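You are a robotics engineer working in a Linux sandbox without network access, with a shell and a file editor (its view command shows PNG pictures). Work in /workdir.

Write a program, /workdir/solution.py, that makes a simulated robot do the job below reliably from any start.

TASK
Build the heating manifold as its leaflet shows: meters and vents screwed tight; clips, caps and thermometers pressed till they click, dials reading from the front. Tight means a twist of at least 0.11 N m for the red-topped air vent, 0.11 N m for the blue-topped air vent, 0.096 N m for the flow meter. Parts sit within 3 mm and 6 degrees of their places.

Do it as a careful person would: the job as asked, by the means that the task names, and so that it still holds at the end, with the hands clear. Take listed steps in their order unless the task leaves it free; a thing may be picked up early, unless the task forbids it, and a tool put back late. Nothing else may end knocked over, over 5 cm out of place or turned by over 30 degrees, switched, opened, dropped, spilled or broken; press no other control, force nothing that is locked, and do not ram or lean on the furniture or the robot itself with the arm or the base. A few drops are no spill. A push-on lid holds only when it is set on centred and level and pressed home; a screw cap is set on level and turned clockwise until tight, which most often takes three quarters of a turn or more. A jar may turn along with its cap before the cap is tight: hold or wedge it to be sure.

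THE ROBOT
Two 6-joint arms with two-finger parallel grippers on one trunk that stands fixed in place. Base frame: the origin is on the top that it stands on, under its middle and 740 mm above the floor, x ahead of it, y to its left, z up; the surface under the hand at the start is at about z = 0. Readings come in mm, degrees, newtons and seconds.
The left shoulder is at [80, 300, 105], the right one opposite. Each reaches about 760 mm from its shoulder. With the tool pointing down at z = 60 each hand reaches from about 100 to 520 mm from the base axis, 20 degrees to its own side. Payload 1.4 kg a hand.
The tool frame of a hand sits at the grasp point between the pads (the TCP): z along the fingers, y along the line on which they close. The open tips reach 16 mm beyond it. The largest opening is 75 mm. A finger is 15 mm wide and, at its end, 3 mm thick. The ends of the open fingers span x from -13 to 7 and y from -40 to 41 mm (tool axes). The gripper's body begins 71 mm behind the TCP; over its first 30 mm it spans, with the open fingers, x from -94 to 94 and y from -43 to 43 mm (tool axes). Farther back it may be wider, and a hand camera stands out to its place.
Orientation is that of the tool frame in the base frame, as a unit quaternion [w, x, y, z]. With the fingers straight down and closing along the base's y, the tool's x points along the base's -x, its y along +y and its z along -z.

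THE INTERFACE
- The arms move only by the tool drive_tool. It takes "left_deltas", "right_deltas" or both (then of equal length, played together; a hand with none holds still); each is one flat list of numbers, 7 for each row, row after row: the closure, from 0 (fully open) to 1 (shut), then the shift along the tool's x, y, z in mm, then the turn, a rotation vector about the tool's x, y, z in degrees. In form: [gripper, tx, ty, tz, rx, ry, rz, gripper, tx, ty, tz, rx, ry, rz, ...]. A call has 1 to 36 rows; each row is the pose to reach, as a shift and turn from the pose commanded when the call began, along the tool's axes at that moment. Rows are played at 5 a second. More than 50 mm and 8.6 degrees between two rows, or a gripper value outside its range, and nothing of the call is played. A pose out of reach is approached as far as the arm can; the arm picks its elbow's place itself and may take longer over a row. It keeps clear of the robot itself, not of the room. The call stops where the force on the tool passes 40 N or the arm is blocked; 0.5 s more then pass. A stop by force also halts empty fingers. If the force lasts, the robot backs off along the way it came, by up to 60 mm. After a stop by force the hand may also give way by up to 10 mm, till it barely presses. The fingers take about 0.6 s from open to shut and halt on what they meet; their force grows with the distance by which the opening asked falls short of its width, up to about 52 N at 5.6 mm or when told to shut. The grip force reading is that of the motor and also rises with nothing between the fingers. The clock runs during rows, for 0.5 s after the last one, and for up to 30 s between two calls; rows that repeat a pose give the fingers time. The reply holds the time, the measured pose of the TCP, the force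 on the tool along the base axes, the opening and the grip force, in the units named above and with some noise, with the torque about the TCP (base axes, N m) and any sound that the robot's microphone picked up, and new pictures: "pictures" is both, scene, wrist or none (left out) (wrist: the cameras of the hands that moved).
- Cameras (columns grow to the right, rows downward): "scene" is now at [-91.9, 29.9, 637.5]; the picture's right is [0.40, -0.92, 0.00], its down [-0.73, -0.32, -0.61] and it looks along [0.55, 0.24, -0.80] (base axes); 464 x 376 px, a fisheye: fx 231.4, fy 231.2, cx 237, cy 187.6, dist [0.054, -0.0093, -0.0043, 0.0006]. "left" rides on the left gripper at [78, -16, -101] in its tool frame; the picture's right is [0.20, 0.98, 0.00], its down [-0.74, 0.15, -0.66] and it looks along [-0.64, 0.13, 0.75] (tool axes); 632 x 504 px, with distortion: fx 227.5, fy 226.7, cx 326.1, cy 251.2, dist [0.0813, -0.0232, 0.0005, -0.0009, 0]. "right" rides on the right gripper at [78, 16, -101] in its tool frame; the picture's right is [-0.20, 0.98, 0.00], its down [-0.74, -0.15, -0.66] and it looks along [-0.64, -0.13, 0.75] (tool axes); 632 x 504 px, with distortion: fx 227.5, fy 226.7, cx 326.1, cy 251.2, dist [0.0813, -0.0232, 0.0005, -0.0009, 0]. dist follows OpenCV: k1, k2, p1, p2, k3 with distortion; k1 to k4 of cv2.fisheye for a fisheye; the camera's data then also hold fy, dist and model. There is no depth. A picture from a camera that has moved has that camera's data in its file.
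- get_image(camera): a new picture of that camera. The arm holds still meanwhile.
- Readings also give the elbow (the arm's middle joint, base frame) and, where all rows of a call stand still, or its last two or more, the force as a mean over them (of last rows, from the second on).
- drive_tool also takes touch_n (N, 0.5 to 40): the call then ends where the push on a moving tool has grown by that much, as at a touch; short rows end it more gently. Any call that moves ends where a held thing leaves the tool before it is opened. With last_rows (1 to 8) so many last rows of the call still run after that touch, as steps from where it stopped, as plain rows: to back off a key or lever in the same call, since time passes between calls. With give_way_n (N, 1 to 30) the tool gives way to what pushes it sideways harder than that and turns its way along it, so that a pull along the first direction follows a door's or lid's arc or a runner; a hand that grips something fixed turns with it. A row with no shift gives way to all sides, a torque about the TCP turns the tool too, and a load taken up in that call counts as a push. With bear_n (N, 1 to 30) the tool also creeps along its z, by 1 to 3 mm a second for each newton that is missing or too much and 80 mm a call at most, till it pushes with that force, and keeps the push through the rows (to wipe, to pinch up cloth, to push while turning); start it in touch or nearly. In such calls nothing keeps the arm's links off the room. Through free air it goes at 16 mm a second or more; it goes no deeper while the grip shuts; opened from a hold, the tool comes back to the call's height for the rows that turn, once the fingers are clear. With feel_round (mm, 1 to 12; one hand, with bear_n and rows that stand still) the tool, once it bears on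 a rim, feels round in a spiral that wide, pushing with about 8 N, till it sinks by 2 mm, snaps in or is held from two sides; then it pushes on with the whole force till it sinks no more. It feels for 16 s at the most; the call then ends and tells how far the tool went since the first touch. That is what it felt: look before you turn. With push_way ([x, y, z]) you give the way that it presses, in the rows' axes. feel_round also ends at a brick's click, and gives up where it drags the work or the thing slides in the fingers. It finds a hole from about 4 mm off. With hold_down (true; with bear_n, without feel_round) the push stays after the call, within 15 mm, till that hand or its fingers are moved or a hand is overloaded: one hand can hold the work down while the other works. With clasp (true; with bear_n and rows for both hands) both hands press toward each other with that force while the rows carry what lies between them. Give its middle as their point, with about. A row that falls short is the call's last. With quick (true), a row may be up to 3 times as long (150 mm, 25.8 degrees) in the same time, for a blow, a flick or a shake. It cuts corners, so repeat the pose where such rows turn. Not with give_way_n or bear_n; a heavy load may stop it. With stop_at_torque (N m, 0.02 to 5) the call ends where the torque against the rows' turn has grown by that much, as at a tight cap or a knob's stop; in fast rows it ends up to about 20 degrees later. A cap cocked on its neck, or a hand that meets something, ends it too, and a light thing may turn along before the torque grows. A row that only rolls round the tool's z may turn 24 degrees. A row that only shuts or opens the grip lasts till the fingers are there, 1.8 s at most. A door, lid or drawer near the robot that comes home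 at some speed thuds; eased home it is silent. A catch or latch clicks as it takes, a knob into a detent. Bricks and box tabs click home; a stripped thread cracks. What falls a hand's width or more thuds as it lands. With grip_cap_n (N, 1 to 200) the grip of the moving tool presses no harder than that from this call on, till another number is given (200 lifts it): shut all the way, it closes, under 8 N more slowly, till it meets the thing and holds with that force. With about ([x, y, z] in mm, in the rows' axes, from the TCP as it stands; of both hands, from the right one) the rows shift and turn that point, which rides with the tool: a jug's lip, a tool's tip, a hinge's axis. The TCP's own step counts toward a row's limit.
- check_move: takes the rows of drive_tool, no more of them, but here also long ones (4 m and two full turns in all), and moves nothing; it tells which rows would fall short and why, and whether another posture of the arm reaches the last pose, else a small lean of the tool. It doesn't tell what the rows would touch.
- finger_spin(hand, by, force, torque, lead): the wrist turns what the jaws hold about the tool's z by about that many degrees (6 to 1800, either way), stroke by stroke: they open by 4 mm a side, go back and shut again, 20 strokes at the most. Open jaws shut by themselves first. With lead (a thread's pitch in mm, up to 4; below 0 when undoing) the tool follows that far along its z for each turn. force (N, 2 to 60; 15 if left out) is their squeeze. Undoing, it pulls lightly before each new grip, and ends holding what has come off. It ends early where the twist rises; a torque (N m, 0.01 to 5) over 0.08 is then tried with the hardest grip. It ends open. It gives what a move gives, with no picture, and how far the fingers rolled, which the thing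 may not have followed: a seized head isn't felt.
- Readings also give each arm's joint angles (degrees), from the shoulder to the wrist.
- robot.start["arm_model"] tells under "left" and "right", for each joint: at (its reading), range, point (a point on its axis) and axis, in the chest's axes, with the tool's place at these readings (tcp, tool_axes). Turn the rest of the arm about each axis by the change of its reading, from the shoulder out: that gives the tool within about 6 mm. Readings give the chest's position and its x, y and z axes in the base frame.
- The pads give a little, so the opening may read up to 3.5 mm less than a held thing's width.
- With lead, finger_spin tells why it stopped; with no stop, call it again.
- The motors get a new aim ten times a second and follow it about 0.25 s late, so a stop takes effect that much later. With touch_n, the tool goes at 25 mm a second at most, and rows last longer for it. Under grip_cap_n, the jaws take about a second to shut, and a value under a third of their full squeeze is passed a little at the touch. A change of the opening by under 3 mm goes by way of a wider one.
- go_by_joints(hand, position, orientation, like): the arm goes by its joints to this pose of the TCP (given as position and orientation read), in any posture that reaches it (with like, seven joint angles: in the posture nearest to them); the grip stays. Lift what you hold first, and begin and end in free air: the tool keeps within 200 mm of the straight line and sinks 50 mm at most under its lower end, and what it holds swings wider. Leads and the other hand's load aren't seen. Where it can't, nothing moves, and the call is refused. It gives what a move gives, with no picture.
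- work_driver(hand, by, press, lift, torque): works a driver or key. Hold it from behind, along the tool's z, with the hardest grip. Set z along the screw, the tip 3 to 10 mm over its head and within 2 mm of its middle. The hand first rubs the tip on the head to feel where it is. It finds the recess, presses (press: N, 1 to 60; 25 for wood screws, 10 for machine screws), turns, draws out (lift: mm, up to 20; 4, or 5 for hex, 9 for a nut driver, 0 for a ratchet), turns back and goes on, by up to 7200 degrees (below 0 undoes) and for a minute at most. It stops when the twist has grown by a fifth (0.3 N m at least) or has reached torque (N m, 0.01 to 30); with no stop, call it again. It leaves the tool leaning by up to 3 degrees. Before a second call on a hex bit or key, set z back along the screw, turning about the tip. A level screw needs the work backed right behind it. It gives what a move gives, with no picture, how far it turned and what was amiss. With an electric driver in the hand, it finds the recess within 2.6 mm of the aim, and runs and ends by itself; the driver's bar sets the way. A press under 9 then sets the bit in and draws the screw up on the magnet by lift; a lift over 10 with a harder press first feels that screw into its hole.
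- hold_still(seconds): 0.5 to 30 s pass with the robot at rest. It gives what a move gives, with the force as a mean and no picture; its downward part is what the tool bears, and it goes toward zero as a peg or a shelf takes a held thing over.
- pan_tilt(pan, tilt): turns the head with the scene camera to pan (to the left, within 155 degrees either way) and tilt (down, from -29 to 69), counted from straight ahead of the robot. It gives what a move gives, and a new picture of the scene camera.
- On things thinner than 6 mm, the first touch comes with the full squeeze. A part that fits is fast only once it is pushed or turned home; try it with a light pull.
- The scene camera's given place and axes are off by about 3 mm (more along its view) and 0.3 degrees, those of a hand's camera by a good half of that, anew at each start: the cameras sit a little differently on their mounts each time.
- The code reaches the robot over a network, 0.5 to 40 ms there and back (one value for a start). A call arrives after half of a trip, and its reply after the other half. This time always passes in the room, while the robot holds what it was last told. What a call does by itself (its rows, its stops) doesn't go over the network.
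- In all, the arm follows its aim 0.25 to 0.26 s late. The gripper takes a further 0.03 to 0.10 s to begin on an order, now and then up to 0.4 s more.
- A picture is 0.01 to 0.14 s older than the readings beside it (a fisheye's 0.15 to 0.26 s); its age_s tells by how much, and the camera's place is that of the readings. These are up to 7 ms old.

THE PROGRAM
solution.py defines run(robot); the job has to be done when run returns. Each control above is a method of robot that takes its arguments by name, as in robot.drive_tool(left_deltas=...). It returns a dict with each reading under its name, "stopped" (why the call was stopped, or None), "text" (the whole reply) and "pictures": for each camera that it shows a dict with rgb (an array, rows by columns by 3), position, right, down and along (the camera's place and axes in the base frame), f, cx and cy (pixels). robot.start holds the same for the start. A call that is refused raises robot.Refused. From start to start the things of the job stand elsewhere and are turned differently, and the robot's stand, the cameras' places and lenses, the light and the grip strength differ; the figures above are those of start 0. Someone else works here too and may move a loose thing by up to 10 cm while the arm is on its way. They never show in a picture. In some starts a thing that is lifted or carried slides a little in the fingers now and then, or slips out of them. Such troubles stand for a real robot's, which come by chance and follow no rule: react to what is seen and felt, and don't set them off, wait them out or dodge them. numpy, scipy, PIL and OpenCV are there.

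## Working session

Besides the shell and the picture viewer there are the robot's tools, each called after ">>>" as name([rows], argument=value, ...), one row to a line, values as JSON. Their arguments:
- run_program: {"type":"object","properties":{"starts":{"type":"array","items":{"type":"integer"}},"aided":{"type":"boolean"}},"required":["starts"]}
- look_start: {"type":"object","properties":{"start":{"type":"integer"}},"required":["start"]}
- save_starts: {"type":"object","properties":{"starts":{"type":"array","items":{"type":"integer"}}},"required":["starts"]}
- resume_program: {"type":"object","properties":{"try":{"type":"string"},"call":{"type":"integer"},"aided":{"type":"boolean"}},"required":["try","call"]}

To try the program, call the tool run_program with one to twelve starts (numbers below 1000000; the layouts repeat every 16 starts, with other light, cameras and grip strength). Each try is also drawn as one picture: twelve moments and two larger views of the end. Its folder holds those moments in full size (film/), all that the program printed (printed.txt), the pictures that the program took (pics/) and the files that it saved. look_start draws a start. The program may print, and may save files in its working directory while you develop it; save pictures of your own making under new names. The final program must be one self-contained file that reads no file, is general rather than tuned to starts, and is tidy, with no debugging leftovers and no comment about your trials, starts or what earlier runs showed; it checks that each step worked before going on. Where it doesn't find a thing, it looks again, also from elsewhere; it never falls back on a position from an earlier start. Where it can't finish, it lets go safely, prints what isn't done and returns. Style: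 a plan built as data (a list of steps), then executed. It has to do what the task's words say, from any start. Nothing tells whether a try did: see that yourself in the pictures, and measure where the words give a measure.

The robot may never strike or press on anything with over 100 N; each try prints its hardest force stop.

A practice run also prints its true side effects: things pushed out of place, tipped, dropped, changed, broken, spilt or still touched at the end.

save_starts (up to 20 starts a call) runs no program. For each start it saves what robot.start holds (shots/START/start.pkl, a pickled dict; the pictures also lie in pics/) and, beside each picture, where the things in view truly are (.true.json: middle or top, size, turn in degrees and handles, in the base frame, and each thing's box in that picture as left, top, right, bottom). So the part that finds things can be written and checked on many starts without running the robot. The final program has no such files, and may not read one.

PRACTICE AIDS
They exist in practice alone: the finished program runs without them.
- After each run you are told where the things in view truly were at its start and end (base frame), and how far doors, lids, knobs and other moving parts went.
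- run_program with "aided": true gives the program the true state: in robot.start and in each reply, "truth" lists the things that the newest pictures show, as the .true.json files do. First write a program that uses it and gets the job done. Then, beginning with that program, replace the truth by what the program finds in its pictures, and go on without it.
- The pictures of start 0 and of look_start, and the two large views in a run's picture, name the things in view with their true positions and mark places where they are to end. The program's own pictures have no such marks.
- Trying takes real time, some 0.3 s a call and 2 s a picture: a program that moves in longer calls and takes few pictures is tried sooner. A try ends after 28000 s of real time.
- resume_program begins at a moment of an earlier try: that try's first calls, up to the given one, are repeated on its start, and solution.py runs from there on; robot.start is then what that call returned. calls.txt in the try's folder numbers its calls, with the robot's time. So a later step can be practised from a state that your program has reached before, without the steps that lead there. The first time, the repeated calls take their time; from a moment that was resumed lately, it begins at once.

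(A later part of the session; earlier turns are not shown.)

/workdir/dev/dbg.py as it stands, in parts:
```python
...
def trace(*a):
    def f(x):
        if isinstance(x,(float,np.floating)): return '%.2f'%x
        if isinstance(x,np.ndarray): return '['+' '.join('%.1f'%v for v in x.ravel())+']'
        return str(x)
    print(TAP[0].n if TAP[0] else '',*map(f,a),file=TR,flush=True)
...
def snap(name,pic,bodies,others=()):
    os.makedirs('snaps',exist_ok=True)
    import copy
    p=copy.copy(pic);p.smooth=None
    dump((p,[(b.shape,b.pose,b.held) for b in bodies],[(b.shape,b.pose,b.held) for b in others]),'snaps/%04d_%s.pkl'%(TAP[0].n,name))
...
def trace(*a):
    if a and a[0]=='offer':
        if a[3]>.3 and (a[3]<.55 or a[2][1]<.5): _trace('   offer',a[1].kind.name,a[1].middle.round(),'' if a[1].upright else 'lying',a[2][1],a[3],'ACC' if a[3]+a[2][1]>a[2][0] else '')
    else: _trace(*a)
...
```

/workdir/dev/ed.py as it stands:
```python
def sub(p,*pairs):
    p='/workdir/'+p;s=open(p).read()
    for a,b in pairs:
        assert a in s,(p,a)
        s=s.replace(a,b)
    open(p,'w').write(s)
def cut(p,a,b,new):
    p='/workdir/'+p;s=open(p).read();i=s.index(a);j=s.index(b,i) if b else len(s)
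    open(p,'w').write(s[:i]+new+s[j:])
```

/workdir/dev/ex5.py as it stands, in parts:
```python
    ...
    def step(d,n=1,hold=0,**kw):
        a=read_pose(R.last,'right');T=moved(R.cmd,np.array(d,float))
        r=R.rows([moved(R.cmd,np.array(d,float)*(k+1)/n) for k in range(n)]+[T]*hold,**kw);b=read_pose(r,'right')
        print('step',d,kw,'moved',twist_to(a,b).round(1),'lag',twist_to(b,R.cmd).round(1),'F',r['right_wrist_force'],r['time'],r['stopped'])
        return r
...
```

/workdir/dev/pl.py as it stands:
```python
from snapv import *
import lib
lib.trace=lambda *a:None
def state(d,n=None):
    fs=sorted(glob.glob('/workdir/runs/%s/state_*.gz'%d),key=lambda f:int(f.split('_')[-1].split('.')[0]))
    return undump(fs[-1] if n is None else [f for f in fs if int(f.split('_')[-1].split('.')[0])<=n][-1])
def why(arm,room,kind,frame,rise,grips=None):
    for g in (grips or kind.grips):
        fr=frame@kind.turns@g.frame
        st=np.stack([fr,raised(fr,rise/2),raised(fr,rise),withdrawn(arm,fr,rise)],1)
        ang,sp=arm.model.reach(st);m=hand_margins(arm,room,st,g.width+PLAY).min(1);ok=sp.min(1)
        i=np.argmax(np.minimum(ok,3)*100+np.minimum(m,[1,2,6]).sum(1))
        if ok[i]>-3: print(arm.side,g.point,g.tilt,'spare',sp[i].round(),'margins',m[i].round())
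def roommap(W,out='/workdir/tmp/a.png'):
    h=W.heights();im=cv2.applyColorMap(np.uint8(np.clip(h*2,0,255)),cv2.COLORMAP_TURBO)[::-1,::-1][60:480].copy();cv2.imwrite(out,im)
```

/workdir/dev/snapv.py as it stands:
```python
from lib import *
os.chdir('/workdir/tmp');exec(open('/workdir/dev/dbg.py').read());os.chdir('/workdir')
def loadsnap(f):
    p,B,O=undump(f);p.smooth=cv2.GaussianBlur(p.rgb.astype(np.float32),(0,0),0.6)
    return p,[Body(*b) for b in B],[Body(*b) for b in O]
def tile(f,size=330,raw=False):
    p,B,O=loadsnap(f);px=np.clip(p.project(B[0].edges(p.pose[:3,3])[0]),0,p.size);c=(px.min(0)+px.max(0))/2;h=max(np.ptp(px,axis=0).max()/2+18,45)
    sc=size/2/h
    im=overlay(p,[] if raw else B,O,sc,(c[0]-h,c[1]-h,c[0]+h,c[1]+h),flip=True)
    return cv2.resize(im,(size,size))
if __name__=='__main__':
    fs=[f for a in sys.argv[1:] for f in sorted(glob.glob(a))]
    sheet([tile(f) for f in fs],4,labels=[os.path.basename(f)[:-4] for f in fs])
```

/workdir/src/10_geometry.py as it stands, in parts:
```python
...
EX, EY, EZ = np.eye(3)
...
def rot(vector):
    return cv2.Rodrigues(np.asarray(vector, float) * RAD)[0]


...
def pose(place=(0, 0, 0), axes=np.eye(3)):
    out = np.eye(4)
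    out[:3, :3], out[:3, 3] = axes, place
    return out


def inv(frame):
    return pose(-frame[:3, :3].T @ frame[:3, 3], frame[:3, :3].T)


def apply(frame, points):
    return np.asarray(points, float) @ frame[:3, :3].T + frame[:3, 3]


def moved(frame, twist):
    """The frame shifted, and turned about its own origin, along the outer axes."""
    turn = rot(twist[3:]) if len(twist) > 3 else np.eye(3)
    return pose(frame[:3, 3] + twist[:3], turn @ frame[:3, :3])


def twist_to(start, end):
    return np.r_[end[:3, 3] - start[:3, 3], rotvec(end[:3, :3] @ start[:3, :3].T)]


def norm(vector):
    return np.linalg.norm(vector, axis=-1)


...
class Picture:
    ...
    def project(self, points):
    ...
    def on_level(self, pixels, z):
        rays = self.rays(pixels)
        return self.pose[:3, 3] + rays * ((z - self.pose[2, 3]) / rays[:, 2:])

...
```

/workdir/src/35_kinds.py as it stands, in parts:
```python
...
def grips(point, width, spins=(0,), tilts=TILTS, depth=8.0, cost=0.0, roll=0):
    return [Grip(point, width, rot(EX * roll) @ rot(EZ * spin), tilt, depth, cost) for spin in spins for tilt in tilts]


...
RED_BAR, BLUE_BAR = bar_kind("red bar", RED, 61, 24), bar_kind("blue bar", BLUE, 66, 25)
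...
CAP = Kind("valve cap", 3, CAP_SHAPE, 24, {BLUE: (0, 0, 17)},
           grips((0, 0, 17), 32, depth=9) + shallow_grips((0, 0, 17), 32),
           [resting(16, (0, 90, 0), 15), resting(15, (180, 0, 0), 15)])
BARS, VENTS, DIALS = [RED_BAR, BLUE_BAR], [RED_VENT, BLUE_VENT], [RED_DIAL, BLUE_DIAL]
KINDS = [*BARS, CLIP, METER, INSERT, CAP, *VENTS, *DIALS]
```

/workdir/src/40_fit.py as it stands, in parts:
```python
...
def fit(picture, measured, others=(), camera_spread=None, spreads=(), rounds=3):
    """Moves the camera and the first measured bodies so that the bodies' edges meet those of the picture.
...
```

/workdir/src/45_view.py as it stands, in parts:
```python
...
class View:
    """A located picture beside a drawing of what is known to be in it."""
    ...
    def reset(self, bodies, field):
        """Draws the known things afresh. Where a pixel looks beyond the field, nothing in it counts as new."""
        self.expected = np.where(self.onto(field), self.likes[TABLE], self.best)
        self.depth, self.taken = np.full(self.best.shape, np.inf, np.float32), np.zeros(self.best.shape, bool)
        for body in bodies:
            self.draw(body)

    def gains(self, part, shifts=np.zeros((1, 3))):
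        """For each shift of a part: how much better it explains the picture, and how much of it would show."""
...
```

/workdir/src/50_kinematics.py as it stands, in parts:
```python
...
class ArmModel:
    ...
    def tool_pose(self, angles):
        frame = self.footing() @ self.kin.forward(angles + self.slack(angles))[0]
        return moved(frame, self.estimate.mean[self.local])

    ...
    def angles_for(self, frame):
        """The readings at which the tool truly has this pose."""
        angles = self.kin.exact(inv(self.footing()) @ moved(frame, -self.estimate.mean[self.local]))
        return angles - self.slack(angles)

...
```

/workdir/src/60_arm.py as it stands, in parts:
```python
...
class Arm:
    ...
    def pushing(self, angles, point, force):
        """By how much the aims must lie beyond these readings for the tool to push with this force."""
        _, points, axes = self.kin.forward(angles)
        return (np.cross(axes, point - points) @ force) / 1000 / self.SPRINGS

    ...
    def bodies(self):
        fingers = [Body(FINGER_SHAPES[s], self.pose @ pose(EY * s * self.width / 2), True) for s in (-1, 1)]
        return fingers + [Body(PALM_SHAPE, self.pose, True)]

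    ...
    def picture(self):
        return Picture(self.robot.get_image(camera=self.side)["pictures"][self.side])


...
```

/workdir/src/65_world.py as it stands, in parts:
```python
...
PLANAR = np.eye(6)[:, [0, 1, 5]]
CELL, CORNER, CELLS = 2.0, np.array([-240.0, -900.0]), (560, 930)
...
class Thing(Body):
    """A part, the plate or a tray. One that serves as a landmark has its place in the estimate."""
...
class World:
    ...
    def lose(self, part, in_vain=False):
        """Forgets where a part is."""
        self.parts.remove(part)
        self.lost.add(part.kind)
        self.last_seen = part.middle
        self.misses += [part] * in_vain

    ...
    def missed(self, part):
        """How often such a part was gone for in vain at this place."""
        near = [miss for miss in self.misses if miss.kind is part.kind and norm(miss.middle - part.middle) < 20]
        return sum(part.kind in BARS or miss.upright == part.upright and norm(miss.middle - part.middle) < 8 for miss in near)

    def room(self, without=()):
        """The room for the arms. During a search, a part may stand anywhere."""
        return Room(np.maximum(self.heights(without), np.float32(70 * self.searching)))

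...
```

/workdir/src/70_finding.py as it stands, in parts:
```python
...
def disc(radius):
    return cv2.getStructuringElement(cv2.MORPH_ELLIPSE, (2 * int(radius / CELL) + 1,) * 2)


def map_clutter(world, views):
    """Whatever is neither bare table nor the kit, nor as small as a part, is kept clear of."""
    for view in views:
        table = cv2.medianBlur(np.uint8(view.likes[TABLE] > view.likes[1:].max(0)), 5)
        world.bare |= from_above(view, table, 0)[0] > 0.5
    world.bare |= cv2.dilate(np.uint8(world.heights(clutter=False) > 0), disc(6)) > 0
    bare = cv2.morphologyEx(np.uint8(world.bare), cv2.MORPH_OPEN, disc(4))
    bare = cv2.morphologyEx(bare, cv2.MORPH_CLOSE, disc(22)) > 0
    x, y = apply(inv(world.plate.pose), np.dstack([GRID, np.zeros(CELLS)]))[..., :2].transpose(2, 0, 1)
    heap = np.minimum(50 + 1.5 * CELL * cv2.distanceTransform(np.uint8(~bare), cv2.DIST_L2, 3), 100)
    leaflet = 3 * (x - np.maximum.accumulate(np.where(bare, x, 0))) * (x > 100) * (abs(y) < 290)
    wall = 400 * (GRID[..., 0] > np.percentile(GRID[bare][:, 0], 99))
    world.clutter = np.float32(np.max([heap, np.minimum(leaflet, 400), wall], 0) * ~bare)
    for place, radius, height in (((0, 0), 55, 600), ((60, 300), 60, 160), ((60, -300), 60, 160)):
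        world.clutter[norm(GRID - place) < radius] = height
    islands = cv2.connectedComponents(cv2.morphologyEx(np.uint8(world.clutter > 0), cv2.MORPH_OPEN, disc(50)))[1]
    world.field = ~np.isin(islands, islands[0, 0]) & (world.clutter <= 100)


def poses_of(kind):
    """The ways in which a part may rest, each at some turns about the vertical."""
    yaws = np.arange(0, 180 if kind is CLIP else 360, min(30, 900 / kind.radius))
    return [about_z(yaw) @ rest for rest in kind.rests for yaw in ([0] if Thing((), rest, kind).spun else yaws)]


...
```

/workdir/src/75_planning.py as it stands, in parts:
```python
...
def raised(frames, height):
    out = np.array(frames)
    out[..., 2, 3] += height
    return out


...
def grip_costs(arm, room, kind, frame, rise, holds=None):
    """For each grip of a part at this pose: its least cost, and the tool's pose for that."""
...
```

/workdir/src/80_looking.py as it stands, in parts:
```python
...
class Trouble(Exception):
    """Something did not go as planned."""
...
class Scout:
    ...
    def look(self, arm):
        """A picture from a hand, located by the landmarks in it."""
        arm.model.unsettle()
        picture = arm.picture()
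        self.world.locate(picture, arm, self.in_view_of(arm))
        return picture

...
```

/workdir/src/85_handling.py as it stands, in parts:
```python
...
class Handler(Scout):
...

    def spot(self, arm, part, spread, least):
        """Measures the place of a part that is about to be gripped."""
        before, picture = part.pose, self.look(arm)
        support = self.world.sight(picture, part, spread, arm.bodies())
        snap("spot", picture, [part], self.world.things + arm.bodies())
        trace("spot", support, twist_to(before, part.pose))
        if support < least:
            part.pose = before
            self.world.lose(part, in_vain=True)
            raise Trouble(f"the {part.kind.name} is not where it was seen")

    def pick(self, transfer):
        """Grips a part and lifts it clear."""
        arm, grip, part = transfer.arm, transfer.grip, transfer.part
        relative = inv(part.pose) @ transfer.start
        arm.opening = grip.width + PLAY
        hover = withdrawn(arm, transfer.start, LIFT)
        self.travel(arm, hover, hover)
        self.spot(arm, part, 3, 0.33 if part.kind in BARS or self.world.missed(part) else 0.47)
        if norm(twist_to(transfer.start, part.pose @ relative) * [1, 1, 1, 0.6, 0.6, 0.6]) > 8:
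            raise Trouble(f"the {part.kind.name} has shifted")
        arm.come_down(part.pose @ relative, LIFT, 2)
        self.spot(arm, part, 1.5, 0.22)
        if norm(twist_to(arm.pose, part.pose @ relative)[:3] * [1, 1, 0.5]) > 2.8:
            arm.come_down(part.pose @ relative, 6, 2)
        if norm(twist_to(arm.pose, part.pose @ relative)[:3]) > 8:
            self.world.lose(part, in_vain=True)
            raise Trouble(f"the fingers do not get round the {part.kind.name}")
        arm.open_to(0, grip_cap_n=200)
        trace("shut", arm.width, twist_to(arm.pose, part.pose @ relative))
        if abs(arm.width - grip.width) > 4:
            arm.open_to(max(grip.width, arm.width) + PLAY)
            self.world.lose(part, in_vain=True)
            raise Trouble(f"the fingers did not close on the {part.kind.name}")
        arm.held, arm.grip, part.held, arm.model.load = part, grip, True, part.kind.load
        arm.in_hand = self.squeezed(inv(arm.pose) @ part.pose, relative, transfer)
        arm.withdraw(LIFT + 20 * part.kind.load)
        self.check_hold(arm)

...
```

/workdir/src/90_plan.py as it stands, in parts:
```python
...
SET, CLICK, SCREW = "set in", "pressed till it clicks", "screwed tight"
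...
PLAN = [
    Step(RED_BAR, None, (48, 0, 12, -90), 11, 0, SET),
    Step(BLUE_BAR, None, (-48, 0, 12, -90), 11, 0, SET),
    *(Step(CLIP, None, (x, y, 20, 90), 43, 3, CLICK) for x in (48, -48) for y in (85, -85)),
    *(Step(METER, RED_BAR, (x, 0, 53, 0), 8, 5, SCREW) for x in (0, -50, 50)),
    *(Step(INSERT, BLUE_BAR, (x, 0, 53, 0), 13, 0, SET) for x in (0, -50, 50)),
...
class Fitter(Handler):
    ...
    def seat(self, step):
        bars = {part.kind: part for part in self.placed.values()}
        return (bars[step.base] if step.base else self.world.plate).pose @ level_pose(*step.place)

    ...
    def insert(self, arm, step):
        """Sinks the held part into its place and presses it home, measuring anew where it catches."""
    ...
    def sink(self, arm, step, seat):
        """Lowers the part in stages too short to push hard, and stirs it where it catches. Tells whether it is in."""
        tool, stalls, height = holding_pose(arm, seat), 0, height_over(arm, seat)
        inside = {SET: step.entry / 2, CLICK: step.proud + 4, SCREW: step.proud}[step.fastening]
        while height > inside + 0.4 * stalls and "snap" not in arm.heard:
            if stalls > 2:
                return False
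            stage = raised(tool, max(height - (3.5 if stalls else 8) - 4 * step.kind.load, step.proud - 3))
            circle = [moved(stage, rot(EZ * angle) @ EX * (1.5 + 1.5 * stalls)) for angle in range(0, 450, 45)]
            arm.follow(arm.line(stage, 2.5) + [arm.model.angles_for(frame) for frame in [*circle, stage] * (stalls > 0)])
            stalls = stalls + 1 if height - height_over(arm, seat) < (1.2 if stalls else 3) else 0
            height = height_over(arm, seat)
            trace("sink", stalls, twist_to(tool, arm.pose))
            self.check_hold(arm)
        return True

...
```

View /workdir/tmp/a.png

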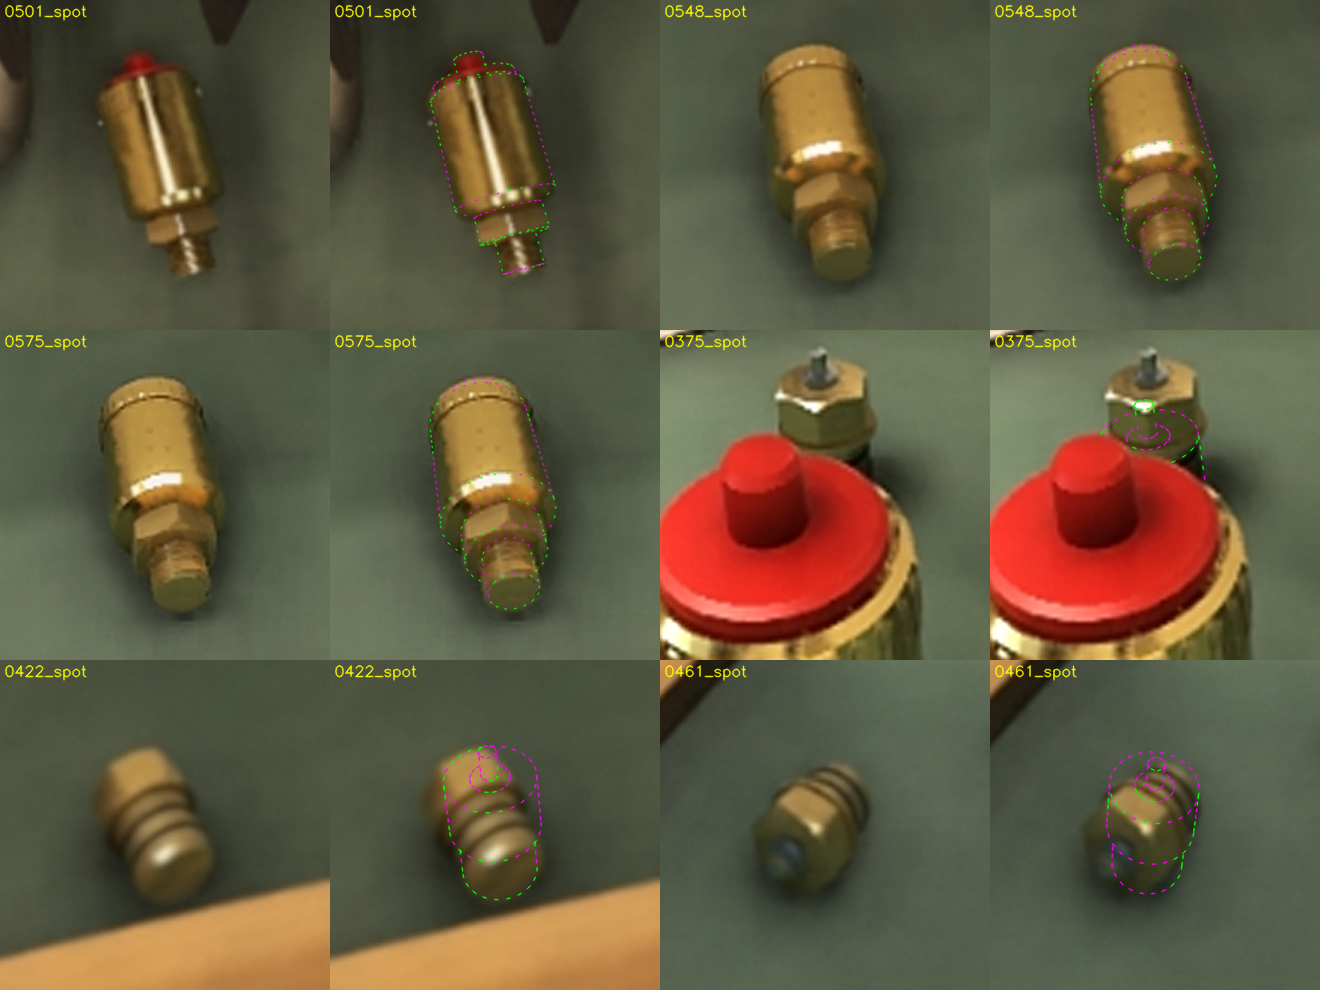

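```bash
cd /workdir; export OMP_NUM_THREADS=1 OPENBLAS_NUM_THREADS=1; cat > dev/rc1.py <<'E'
from pl import *
import time
KS={id(k.shape):k for k in KINDS}
def alts(p,B,O):
    k=KS[id(B[0].shape)];part=Thing(k.shape,B[0].pose,k)
    O=[b for b in O if not (b.shape is k.shape and norm(b.pose[:3,3]-part.pose[:3,3])<1)]
    def sight(sp):
        turning = 0 if part.spun else sp*40/k.radius
        return fit(p,[part],O,None,[PLANAR*[sp,sp,turning]])[2][0]
    p0=part.pose;s0=sight(1.5);ground=apply(p0,k.hull)[:,2].min();pix=p.project(part.middle);out=[]
    V=View(p,[b for b in O if b.held]);V.reset([b for b in O if not b.held],np.ones(CELLS,bool))
    def share():
        g=V.gains(part)[:,0];return g[0]/(g[1]+1e-6)
    sh0=share()
    for fr in poses_of(k):
        m=apply(fr,k.middle);part.pose=moved(fr,p.on_level(pix,max(ground,0)+m[2])[0]-m)
        s=sight(3);same=(norm(part.pose[:3,2]-p0[:3,2])<.3 and (k.round or abs(part.pose[:3,0]@p0[:3,0])>.95))
        out.append((s,share(),same,part.upright))
    return k,p0[2,2]>.95,s0,sh0,out
for d in sys.argv[1:]:
  for f in sorted(glob.glob('/workdir/runs/%s/trace.txt'%d)):
    first=False
    for l in open(f):
        w=l.split()
        if len(w)>1 and w[1]=='==': first='bar' not in l and 'thermo' not in l
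        if len(w)>1 and w[1]=='spot' and first:
            first=False
            if float(w[2])>.53: continue
            sf=f[:-9]+'snaps/%04d_spot.pkl'%int(w[0])
            if not os.path.exists(sf): continue
            t=time.time();k,up,s0,sh0,out=alts(*loadsnap(sf))
            o=max([x for x in out if not x[2]],key=lambda x:x[0]);o2=max([x for x in out if not x[2]],key=lambda x:x[0]+x[1]/2)
            print(f.split('/')[-2],w[0],k.name,'up' if up else 'ly','%.2f/%.2f | other %.2f/%.2f %s | %.2f/%.2f %s  %.1fs'%(s0,sh0,o[0],o[1],'up' if o[3] else 'ly',o2[0],o2[1],'up' if o2[3] else 'ly',time.time()-t),flush=True)
E
python dev/rc1.py '021*' '022*' '023*' '026*'
cat > /tmp/q.py <<'E'
import sys;sys.path.insert(0,'/workdir/dev')
from pl import *
H=state('026_start128',50);W=H.world;b=[p for p in W.parts if p.kind is BLUE_BAR][0]
why(H.arms[0],W.room([b]),b.kind,b.pose,16,b.kind.grips[:12]);roommap(W)
E
python /tmp/q.py
```

```text
021_start42 396 valve insert up 0.50/0.30 | other 0.32/0.05 ly | 0.27/0.16 ly  0.6s
021_start42 413 valve insert up 0.49/0.90 | other 0.32/0.92 ly | 0.32/0.92 ly  0.6s
021_start42 476 valve cap up 0.00/-0.85 | other 0.02/-0.85 ly | 0.01/-0.81 ly  0.7s
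021_start48 456 valve insert ly 0.51/0.87 | other 0.42/0.89 up | 0.42/0.89 up  0.6s
021_start57 575 blue vent ly 0.43/0.92 | other 0.28/0.34 ly | 0.28/0.34 ly  0.8s
021_start57 580 blue vent ly 0.40/0.93 | other 0.28/0.35 ly | 0.28/0.35 ly  0.8s
022_start28 364 valve insert up 0.52/0.85 | other 0.37/0.71 ly | 0.35/0.87 ly  0.6s
022_start28 375 valve insert up 0.33/0.57 | other 0.80/0.18 ly | 0.80/0.18 ly  0.5s
022_start29 417 valve insert up 0.01/-1.00 | other 0.03/-1.00 ly | 0.03/-1.00 ly  0.6s
022_start30 411 valve insert up 0.49/0.64 | other 0.32/0.23 ly | 0.29/0.41 ly  0.5s
022_start65 476 red vent ly 0.47/0.96 | other 0.24/0.11 up | 0.22/0.74 ly  0.8s
022_start65 481 red vent ly 0.50/0.97 | other 0.24/0.12 up | 0.22/0.58 ly  0.8s
023_start36 422 valve cap up 0.00/-0.98 | other 0.01/-0.99 ly | 0.00/-0.97 ly  0.8s
023_start46 437 valve insert up 0.54/0.37 | other 0.31/0.08 ly | 0.29/0.18 ly  0.5s
026_start128 411 valve insert ly 0.45/0.99 | other 0.38/0.85 ly | 0.38/0.85 ly  1.0s
026_start128 422 valve insert up 0.32/0.67 | other 0.53/1.00 ly | 0.53/1.00 ly  0.9s
026_start128 426 valve insert ly 0.46/0.99 | other 0.38/0.86 ly | 0.38/0.86 ly  1.0s
026_start128 444 valve insert ly 0.42/0.91 | other 0.30/0.71 ly | 0.27/0.86 up  0.5s
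026_start128 461 valve insert up 0.24/0.57 | other 0.50/0.72 ly | 0.50/0.72 ly  0.8s
026_start128 467 valve insert ly 0.52/0.72 | other 0.40/0.57 ly | 0.40/0.57 ly  0.5s
026_start129 413 valve insert up 0.01/-1.00 | other 0.01/-1.00 ly | 0.01/-1.00 ly  0.7s
026_start129 501 red vent ly 0.47/0.96 | other 0.24/0.03 up | 0.24/0.53 ly  0.8s
026_start129 505 red vent ly 0.53/0.96 | other 0.29/0.10 up | 0.24/0.71 ly  0.8s
026_start137 548 blue vent ly 0.36/0.94 | other 0.24/0.39 ly | 0.24/0.39 ly  0.8s
026_start137 552 blue vent ly 0.39/0.95 | other 0.27/0.34 ly | 0.27/0.34 ly  0.8s
026_start138 391 valve insert up 0.52/0.87 | other 0.36/0.89 ly | 0.36/0.89 ly  0.6s
026_start143 396 valve insert up 0.51/0.94 | other 0.38/0.95 ly | 0.38/0.95 ly  0.6s
left [ 0.  0. 36.] 7.5 spare [10.  8.  6. 38.] margins [ 0.  0. 13.]
left [ 0.  0. 36.] 15.0 spare [20. 18. 16. 11.] margins [ 0.  0. 13.]
left [ 0.  0. 36.] 22.5 spare [29. 27. 25. 14.] margins [0. 0. 9.]
```

View /workdir/tmp/a.png

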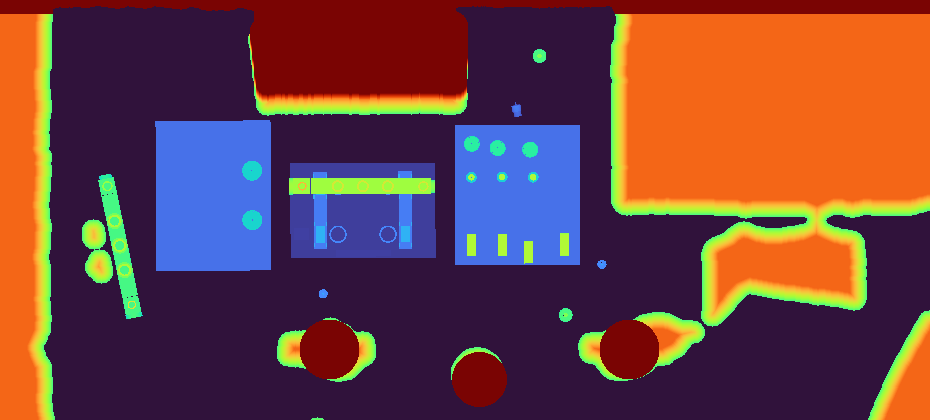

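```bash
cd /workdir; awk '$1>=485 && $1<=600' runs/026_start128/trace.txt | grep -v "offer\|came" | cut -c1-150 | sed -n 1,75p
```

```text
485 confirm 0.62 [0.1 0.1 0.3 0.1 0.1 0.0] 
485 checkpoint
485 #### 12 valve cap on the blue bar, pressed till it clicks t=1116
485 == valve cap [471.3 15.3 31.9] left 22.50 5.68 True
487 spot 0.91 [-0.0 0.8 0.0 0.0 0.0 0.0]
489 spot 0.89 [0.1 -0.2 0.0 0.0 0.0 0.0]
490 shut 30.70 [-0.3 0.6 0.1 0.0 0.1 -0.1]
493 gauge [7.2] [-1.3 0.1 -0.5 -0.1 -0.4 0.0]
497 sink 0 [1.7 -1.2 23.8 0.2 -0.3 -0.0]
498 sink 0 [3.4 0.5 16.5 -0.1 -0.2 0.3]
499 sink 0 [2.2 1.6 9.7 -0.0 -0.1 0.3]
500 sink 1 [2.8 0.9 9.0 0.1 -1.0 0.1]
501 sink 0 [0.8 0.5 6.8 -0.0 -0.3 0.1]
502 press 10 [0.3 0.8 0.9 0.6 0.2 0.0] 
503 press 15 [0.1 1.0 -0.4 0.6 0.3 -0.0] snap
507 confirm 0.87 [0.3 -0.1 0.6 -0.0 0.1 -0.0] 
507 checkpoint
507 #### 13 valve cap on the blue bar, pressed till it clicks t=1153
507 == valve cap [462.5 -36.3 31.9] left 30.00 6.00 True
509 spot 0.91 [0.3 0.5 0.0 0.0 0.0 0.0]
511 spot 0.79 [0.9 0.4 0.0 0.0 0.0 0.0]
512 shut 31.70 [-0.2 -0.7 -1.8 0.2 0.1 -0.1]
515 gauge [7.9] [-0.5 0.2 0.4 -0.1 -0.8 0.1]
519 sink 0 [-1.4 0.2 21.0 -0.1 0.1 0.1]
520 sink 0 [-1.0 -0.2 14.7 -0.4 -0.0 0.1]
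521 sink 0 [-0.9 0.3 9.5 -0.2 -0.1 0.2]
522 sink 0 [-0.4 -1.0 1.8 -0.3 -0.6 0.0]
523 press 10 [-0.8 -0.1 0.4 0.0 -0.1 -0.0] 
524 press 15 [-1.2 0.7 -1.0 -0.1 -0.1 0.0] snap
528 confirm 0.87 [0.5 -0.1 0.4 -0.2 0.0 -0.0] 
528 checkpoint
528 #### 14 valve cap on the blue bar, pressed till it clicks t=1186
528 == valve cap [459.7 -101.9 31.9] right 30.00 5.38 True
531 spot 0.86 [0.4 1.1 0.0 0.0 0.0 0.0]
534 spot 0.77 [0.2 -0.0 0.0 0.0 0.0 0.0]
535 shut 31.00 [1.4 -0.6 1.8 -0.1 0.0 -0.1]
538 gauge [6.7] [-0.3 0.2 1.0 0.0 -0.8 -0.1]
542 sink 0 [0.5 0.9 24.4 0.0 0.0 0.1]
543 sink 0 [1.0 1.8 13.9 0.1 -0.0 -0.1]
544 sink 0 [0.9 2.0 8.8 0.8 -0.5 -0.1]
545 sink 1 [0.8 2.5 8.4 0.8 -0.4 0.1]
546 sink 2 [-0.3 3.2 8.7 0.6 -0.4 0.2]
547 sink 3 [2.1 1.6 8.5 0.6 0.0 0.1]
550 gauge [7.1] [-0.4 0.0 0.4 0.0 -0.3 -0.0]
553 sink 0 [1.6 0.4 18.5 -0.2 0.1 -0.1]
554 sink 0 [1.0 1.4 10.0 -0.0 0.0 -0.0]
555 sink 1 [1.8 1.2 8.3 0.6 -0.4 -0.1]
556 sink 2 [1.2 3.7 9.1 0.9 -0.7 0.2]
557 sink 3 [3.9 1.5 9.1 0.7 -0.5 -0.1]
560 gauge [7.1] [-0.1 -0.0 0.3 0.0 -0.1 -0.0]
564 sink 0 [0.7 -0.0 19.6 -0.1 0.0 -0.1]
565 sink 0 [0.5 1.9 11.3 0.1 -0.1 -0.1]
566 sink 1 [1.1 2.7 8.5 0.9 -0.5 -0.0]
567 sink 2 [0.7 3.2 8.5 0.5 -0.6 0.2]
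568 sink 3 [3.2 2.6 8.4 1.2 -0.6 -0.1]
571 gauge [7.1] [-0.0 -0.0 -0.0 0.0 0.1 -0.0]
574 TROUBLE the part does not go in
581 == valve cap [181.6 125.5 14.8] left 7.50 5.22 True
584 spot 0.88 [0.2 -0.9 0.0 0.0 0.0 0.0]
586 spot 0.78 [-0.1 0.1 0.0 0.0 0.0 0.0]
587 shut 31.30 [0.1 -0.1 -0.1 -0.0 0.0 -0.1]
590 gauge [8.2] [-0.1 0.2 0.3 -0.0 -1.3 0.0]
593 sink 0 [0.2 -1.3 21.9 -0.1 -0.1 0.0]
594 sink 0 [0.4 -1.3 13.6 -0.2 -0.2 0.0]
595 sink 0 [0.3 -0.6 6.4 -0.1 -0.3 0.0]
596 press 10 [-0.0 -1.2 -0.6 -0.1 0.0 0.0] snap
600 confirm 0.83 [0.8 -0.6 0.3 -0.1 -0.3 0.0] 
600 checkpoint
600 #### 15 red vent on the red bar, screwed tight t=1316
600 == red vent [647.0 -120.1 29.4] right 45.00 6.31 True
```

```bash
cd /workdir; export OMP_NUM_THREADS=1 OPENBLAS_NUM_THREADS=1; cat > /tmp/q.py <<'E'
import sys;sys.path.insert(0,'/workdir/dev')
from pl import *
H=state('026_start128',528);W=H.world;seat=H.seat(PLAN[14])
for arm in H.arms:
  for g in CAP.grips:
    if g.tilt in (0,15,30,45) and g.depth<10:
        (c,),(tool,)=grip_costs(arm,W.room(),CAP,seat,37,[g])
        if not np.isfinite(c): continue
        a=arm.model.angles_for(tool);p=arm.pushing(a,seat[:3,3],-EZ*1.0)
        T=arm.model.tool_pose(a+p)@inv(arm.model.tool_pose(a))
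        print(arm.side,g.tilt,round(c,1),(apply(T,seat[:3,3])-seat[:3,3]).round(2))
E
python /tmp/q.py; cat dev/ie.py; python dev/ie.py '026*' '023*' 2>&1 | tail -20
```

```text
left 0.0 3.4 [-0.87 -0.29 -1.62]
left 15.0 3.2 [-0.64  0.43 -1.51]
left 30.0 2.9 [-2.19  1.41 -2.36]
left 45.0 3.2 [-2.76  1.03 -3.04]
right 30.0 2.5 [-1.1  -3.24 -5.42]
right 45.0 2.2 [-1.73 -4.43 -7.16]
import sys,glob,re,pickle,collections,numpy as np
np.set_printoptions(suppress=True,precision=1,linewidth=170)
def nums(s): return [float(x) for x in re.findall(r'-?\d+\.?\d*',s)]
D=collections.defaultdict(list);G=collections.defaultdict(list)
for a in sys.argv[1:]:
  for d in sorted(glob.glob('/workdir/runs/'+a)):
    try: L={n:r for n,_,k,r in pickle.load(open(d+'/log.pkl','rb'))}
    except Exception: continue
    rows=[];last=None
    for l in open(d+'/trace.txt'):
        w=l.split()
        if len(w)<3: continue
        if w[1]=='==': kind=l.split('[')[0].split()[-1];tilt=nums(l.split(']')[1])[0];first=True
        if w[1]=='gauge':
            g=nums(l.split(']')[1]);G[kind].append(g)
            if np.linalg.norm(g)>5: print(d[-11:],w[0],kind,tilt,np.array(g))
        if w[1]=='came': came=(int(w[0]),nums(l.split('came')[1]))
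        if w[1]=='sink' and first: first=False;last=(came,kind,tilt,g)
        if w[1]=='confirm' and last:
            (n,c),k,t,g=last;last=None;key={'thermometer':'thermometer'}.get(k,k)
            side=[s for s in('left','right') if L[n][s+'_position'][2]<150][0];p=np.array(L[n][side+'_position'])
            def near(r,p):
                c=[np.array(t['centre']) for t in r.get('truth',[]) if key in t['name'] and (k!='meter' or 'flow' in t['name'])]
                return min(c,key=lambda c:np.linalg.norm(c-p)) if c else None
            a=near(L[n],p)
            if a is None: continue
            b=near(L[int(w[0])],a)
            if b is None or np.linalg.norm((a-b)[:2])>9: continue
            D[k].append([t,*(a-b)[:2],*((a-b)[:2]+c[:2]),g[0],g[2]])
for k,v in D.items():
    v=np.array(v);print(k,len(v),'tilt,true xy,model xy,gauge xz: mean',v.mean(0),'sd',v.std(0),'max',np.sort(np.hypot(v[:,1],v[:,2]))[-4:])
    X=np.c_[v[:,5]*-.64+v[:,6]*.75,np.ones(len(v))];print('     x error per mm of gauge depth',np.linalg.lstsq(X,v[:,3],rcond=None)[0].round(2).tolist())
for k,v in G.items(): v=np.array(v);print(k,len(v),'gauge med',np.median(v,0),'sd',v.std(0))
     x error per mm of gauge depth [0.06, -0.16]
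clip 16 tilt,true xy,model xy,gauge xz: mean [18.8  0.2  0.1 -0.1  0.1 -0.2 -0.6] sd [9.2 0.8 0.7 0.5 0.7 0.4 0.4] max [1.4 1.4 1.4 2. ]
     x error per mm of gauge depth [0.14, -0.08]
meter 11 tilt,true xy,model xy,gauge xz: mean [21.1 -1.2  0.2 -1.1  0.3 -0.2  0.7] sd [7.  0.9 1.2 0.9 0.9 0.6 0.3] max [2.  2.8 3.2 3.6]
     x error per mm of gauge depth [0.42, -1.42]
insert 9 tilt,true xy,model xy,gauge xz: mean [17.5  0.  -0.7 -0.2 -0.4  0.3  0.1] sd [10.   1.6  1.5  1.4  1.3  0.5  0.6] max [2.2 2.2 3.6 4.1]
     x error per mm of gauge depth [1.04, -0.09]
cap 9 tilt,true xy,model xy,gauge xz: mean [28.3  0.1  0.1  0.1 -0.2 -0.4  0.2] sd [5.9 0.9 0.9 0.9 0.7 0.5 0.5] max [1.4 1.4 1.4 1.4]
     x error per mm of gauge depth [-0.25, 0.24]
vent 6 tilt,true xy,model xy,gauge xz: mean [27.5 -0.8  0.2 -1.  -0.1 -0.2  0.6] sd [9.4 1.1 0.4 0.9 0.4 0.7 0.4] max [1. 1. 1. 3.]
     x error per mm of gauge depth [-0.14, -0.87]
thermometer 4 tilt,true xy,model xy,gauge xz: mean [18.8  0.2  0.  -0.1 -0.1  0.1  0.6] sd [6.5 0.4 0.  0.4 0.2 0.4 0.4] max [0. 0. 0. 1.]
     x error per mm of gauge depth [0.92, -0.52]
bar 33 gauge med [ 0.8 -0.3  0.7  0.   0.   0.1] sd [1.4 0.6 1.4 0.4 0.6 0.3]
clip 57 gauge med [-0.2  0.  -0.5  0.  -0.8  0. ] sd [0.5 0.2 0.7 0.1 0.7 0.1]
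meter 43 gauge med [-0.1  0.   0.6  0.   0.5  0. ] sd [0.6 0.1 0.5 0.1 1.5 0.1]
insert 44 gauge med [ 0.3  0.1 -0.4  0.   0.5  0. ] sd [0.5 0.1 0.8 0.  1.3 0. ]
cap 46 gauge med [-0.5  0.1  0.3  0.  -0.8  0. ] sd [0.5 0.1 0.4 0.1 0.8 0.1]
vent 28 gauge med [-0.5  0.2  0.8  0.   0.6  0. ] sd [0.9 0.2 0.9 0.1 1.5 0.1]
thermometer 26 gauge med [-0.2  0.1  0.6  0.   0.6  0. ] sd [0.5 0.1 0.5 0.4 0.5 0.8]
```

```bash
cd /workdir; export OMP_NUM_THREADS=1 OPENBLAS_NUM_THREADS=1; cp -r src tmp/src_026; cat dev/ed.py; cat > /tmp/e.py <<'E'
import sys;sys.path.insert(0,'/workdir/dev')
from ed import *
sub('src/90_plan.py',('''        inside = {SET: step.entry / 2, CLICK: step.proud + 4, SCREW: step.proud}[step.fastening]
        while height > inside + 0.4 * stalls and "snap" not in arm.heard:
            if stalls > 2:
                return False
            stage = raised(tool, max(height - (3.5 if stalls else 8) - 4 * step.kind.load, step.proud - 3))
            circle = [moved(stage, rot(EZ * angle) @ EX * (1.5 + 1.5 * stalls)) for angle in range(0, 450, 45)]
''','''        inside = {SET: step.entry / 2, CLICK: step.proud + 4, SCREW: step.proud}[step.fastening]
        home = arm.model.angles_for(tool)
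        give = twist_to(tool, arm.model.tool_pose(home + arm.pushing(home, seat[:3, 3], -EZ)))
        while height > inside + 0.4 * stalls and "snap" not in arm.heard:
            if stalls > 2:
                return False
            if stalls:
                stage = moved(raised(tool, height), give / -give[2] * (3.5 + 4 * step.kind.load))
            else:
                stage = raised(tool, max(height - 8 - 4 * step.kind.load, step.proud - 3))
            circle = [moved(stage, rot(EZ * angle) @ EX * (1.5 + 1.5 * stalls)) for angle in range(0, 450, 45)]
'''))
sub('src/85_handling.py',('''        if support < least:
            part.pose = before
''','''        if support < least and not self.recognise(arm, part, picture):
            part.pose = before
'''),('''    def pick(self, transfer):
''','''    def recognise(self, arm, part, picture):
        """For a small part with faint edges: takes the rest that colours and edges confirm best, if there is one."""
        kind, view, pixel, offers = part.kind, self.view(picture), picture.project(part.middle), []
        ground = max(apply(part.pose, kind.hull)[:, 2].min(), 0)
        view.reset([thing for thing in self.world.things if thing is not part], self.world.field)
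        frames = [part.pose]
        for frame in poses_of(kind) if kind not in BARS else ():
            middle = apply(frame, kind.middle)
            frames.append(moved(frame, picture.on_level(pixel, ground + middle[2])[0] - middle))
        for frame in frames:
            part.pose = frame
            support = self.world.sight(picture, part, 3, arm.bodies())
            gain, area = view.gains(part)[:, 0]
            if support > 0.33 and gain > 0.6 * area:
                offers.append((support + gain / area / 2 + 0.04 * (frame is frames[0]), part.pose))
        trace("recognise", np.array(sorted(offer[0] * 10 for offer in offers)[::-1][:4]))
        _, part.pose = max(offers, key=lambda offer: offer[0], default=(0, frames[0]))
        return bool(offers)

    def pick(self, transfer):
'''))
sub('src/70_finding.py',('''    bare = cv2.morphologyEx(bare, cv2.MORPH_CLOSE, disc(22)) > 0
''','''    _, patches, sizes, _ = cv2.connectedComponentsWithStats(1 - cv2.morphologyEx(bare, cv2.MORPH_CLOSE, disc(22)))
    bare = (patches == 0) | (sizes[patches, cv2.CC_STAT_AREA] * CELL ** 2 < 6000)
'''))
E
python /tmp/e.py; cat src/10_geometry.py | sed -n 1,129p
```

```text
def sub(p,*pairs):
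    p='/workdir/'+p;s=open(p).read()
    for a,b in pairs:
        assert a in s,(p,a)
        s=s.replace(a,b)
    open(p,'w').write(s)
def cut(p,a,b,new):
    p='/workdir/'+p;s=open(p).read();i=s.index(a);j=s.index(b,i) if b else len(s)
    open(p,'w').write(s[:i]+new+s[j:])
import copy
import functools
import itertools
from dataclasses import dataclass

import cv2
import numpy as np
from scipy.linalg import block_diag
from scipy.spatial import ConvexHull
from scipy.spatial.transform import Rotation

# ---------------------------------------------------------------------------
# Geometry: lengths in mm, angles in degrees, poses as 4 x 4 matrices
# ---------------------------------------------------------------------------

RAD = np.pi / 180
EX, EY, EZ = np.eye(3)
DOWN = np.diag([-1.0, 1.0, -1.0])


def rot(vector):
    return cv2.Rodrigues(np.asarray(vector, float) * RAD)[0]


def rotvec(matrix):
    return Rotation.from_matrix(matrix).as_rotvec() / RAD


def pose(place=(0, 0, 0), axes=np.eye(3)):
    out = np.eye(4)
    out[:3, :3], out[:3, 3] = axes, place
    return out


def inv(frame):
    return pose(-frame[:3, :3].T @ frame[:3, 3], frame[:3, :3].T)


def apply(frame, points):
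    return np.asarray(points, float) @ frame[:3, :3].T + frame[:3, 3]


def moved(frame, twist):
    """The frame shifted, and turned about its own origin, along the outer axes."""
    turn = rot(twist[3:]) if len(twist) > 3 else np.eye(3)
    return pose(frame[:3, 3] + twist[:3], turn @ frame[:3, :3])


def twist_to(start, end):
    return np.r_[end[:3, 3] - start[:3, 3], rotvec(end[:3, :3] @ start[:3, :3].T)]


def norm(vector):
    return np.linalg.norm(vector, axis=-1)


def unit(vector):
    return vector / np.maximum(norm(vector), 1e-9)[..., None]


def heading(vector):
    return np.arctan2(vector[1], vector[0]) / RAD


def wrap(angle, period=360):
    return (angle + period / 2) % period - period / 2


def angle_between(a, b):
    return np.arctan2(norm(np.cross(a, b)), a @ b) / RAD


def swing(a, b):
    """The smallest rotation that takes direction a to direction b."""
    return rot(unit(np.cross(a, b) + 1e-8 * EX) * angle_between(a, b))


class Picture:
    """A camera picture with its lens model."""

    def __init__(self, data):
        self.rgb = data["rgb"]
        self.size = np.array(self.rgb.shape[1::-1])
        self.focal = np.array([data["f"], data["fy"]])
        self.centre = np.array([data["cx"], data["cy"]])
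        self.dist = np.array(data["dist"], float)
        self.fisheye = data["model"] == "fisheye"
        axes = np.array([data["right"], data["down"], data["along"]]).T
        self.given = pose(data["position"], Rotation.from_matrix(axes).as_matrix())
        self.pose = self.given
        self.smooth = cv2.GaussianBlur(self.rgb.astype(np.float32), (0, 0), 0.6)

    def project(self, points):
        local = (np.asarray(points, float) - self.pose[:3, 3]) @ self.pose[:3, :3]
        d = self.dist
        if self.fisheye:
            r = norm(local[..., :2]) + 1e-9
            t = np.arctan2(r, local[..., 2])
            flat = local[..., :2] * (t * np.polyval([*d[::-1], 1], t * t) / r)[..., None]
        else:
            flat = local[..., :2] / np.maximum(local[..., 2:], 1e-3)
            r2 = (flat ** 2).sum(-1, keepdims=True)
            skew = d[[3, 2]]
            radial = np.polyval([d[4], d[1], d[0], 1], np.minimum(r2, 3.2))
            flat = flat * (radial + 2 * (flat @ skew)[..., None]) + r2 * skew
        return flat * self.focal + self.centre

    def rays(self, pixels):
        pixels = np.asarray(pixels, float).reshape(-1, 1, 2)
        lens = np.eye(3)
        lens[[0, 1], [0, 1]], lens[:2, 2] = self.focal, self.centre
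        if self.fisheye:
            flat = cv2.fisheye.undistortPoints(pixels, lens, self.dist)
        else:
            flat = cv2.undistortPointsIter(pixels, lens, self.dist, None, None, (1, 12, 0))
        flat = flat.reshape(-1, 2)
        return unit(np.c_[flat, np.ones(len(flat))]) @ self.pose[:3, :3].T

    def on_level(self, pixels, z):
        rays = self.rays(pixels)
        return self.pose[:3, 3] + rays * ((z - self.pose[2, 3]) / rays[:, 2:])

    def inside(self, pixels, margin=3):
        return ((pixels > margin) & (pixels < self.size - 1 - margin)).all(-1)

    def colours(self, pixels):
        grid = pixels.astype(np.float32).reshape(len(pixels), -1, 2)
        out = cv2.remap(self.smooth, grid, None, cv2.INTER_LINEAR, borderMode=cv2.BORDER_REPLICATE)
        return out.reshape(pixels.shape[:-1] + (3,))
```

```bash
cd /workdir; export OMP_NUM_THREADS=1 OPENBLAS_NUM_THREADS=1; cat > /tmp/e.py <<'E'
import sys;sys.path.insert(0,'/workdir/dev')
from ed import *
cut('src/85_handling.py','    def spot(self','    def pick(self','''    def spot(self, arm, part, near):
        """Measures the place of a part that is about to be gripped, from above it or with the fingers near it."""
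        before, picture = part.pose, self.look(arm)
        support = self.world.sight(picture, part, 1.5 if near else 3, arm.bodies())
        snap("spot", picture, [part], self.world.things + arm.bodies())
        trace("spot", support, twist_to(before, part.pose))
        if support < 0.47 and not near and part.kind not in BARS:
            support = self.recognise(arm, part, picture)
        if support < (0.22 if near else 0.33):
            part.pose = before
            self.world.lose(part, in_vain=True)
            raise Trouble(f"the {part.kind.name} is not where it was seen")

    def recognise(self, arm, part, picture):
        """Tries each way in which a faint part may rest, keeps the one best confirmed and tells its edge support."""
        world, kind, view = self.world, part.kind, self.view(picture)
        view.reset([thing for thing in world.things if thing is not part], world.field)
        pixel, ground = picture.project(part.middle), max(apply(part.pose, kind.hull)[:, 2].min(), 0)
        frames, offers = [part.pose], [(0, 0, part.pose)]
        for frame in poses_of(kind):
            middle = apply(frame, kind.middle)
            frames.append(moved(frame, picture.on_level(pixel, ground + middle[2])[0] - middle))
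        for frame in frames:
            part.pose = frame
            support = world.sight(picture, part, 3, arm.bodies())
            gain, area = view.gains(part)[:, 0]
            share = gain / max(area, 30)
            if share > (0.2 if world.missed(part) else 0.6):
                offers.append((support + share / 2 + 0.04 * (frame is frames[0]), support, part.pose))
        _, support, part.pose = max(offers, key=lambda offer: offer[0])
        trace("recognise", support, twist_to(frames[0], part.pose), np.array(sorted(offer[0] * 10 for offer in offers)[::-1][:4]))
        return support

''')
sub('src/85_handling.py',('self.spot(arm, part, 3, 0.33 if part.kind in BARS or self.world.missed(part) else 0.47)','self.spot(arm, part, near=False)'),('self.spot(arm, part, 1.5, 0.22)','self.spot(arm, part, near=True)'))
E
python /tmp/e.py; cat > /tmp/q.py <<'E'
import sys;sys.path.insert(0,'/workdir/dev')
from pl import *
import time
for d,n in (('026_start128',411),('026_start128',422),('026_start128',461),('026_start137',548),('026_start129',501),('026_start129',413),('022_start28',375)):
    H=state(d,n);p,B,O=loadsnap('/workdir/runs/%s/snaps/%04d_spot.pkl'%(d,n))
    part=min([q for q in H.world.parts if q.shape is B[0].shape and not q.fitted],key=lambda q:norm(q.pose[:3,3]-B[0].pose[:3,3]));part.pose=p0=B[0].pose
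    class A:
        def bodies(s): return [b for b in O if b.held]
    H.view=lambda pic:View(pic,A().bodies())
    t=time.time();s=H.recognise(A(),part,p);print(d,n,round(s,2),twist_to(p0,part.pose),round(time.time()-t,1))
H=state('026_start128',50);map_clutter(H.world,[]);roommap(H.world)
E
python /tmp/q.py
```

```text
026_start128 411 0.45 [-0.06  0.01  0.    0.    0.   -1.37] 1.0
026_start128 422 0.53 [-8.92  0.05  7.73 -7.18 80.77  8.41] 0.9
026_start128 461 0.51 [ -0.13 -12.02   7.73 -58.28  65.2   68.24] 0.8
026_start137 548 0.36 [ 0.09  0.14  0.   -0.    0.   -0.46] 0.8
026_start129 501 0.47 [-0.03 -0.01  0.   -0.   -0.    0.14] 0.8
026_start129 413 0 [0. 0. 0. 0. 0. 0.] 0.7
022_start28 375 0.44 [ -5.2   -5.59   7.73 -40.67  73.52  47.62] 0.5
```

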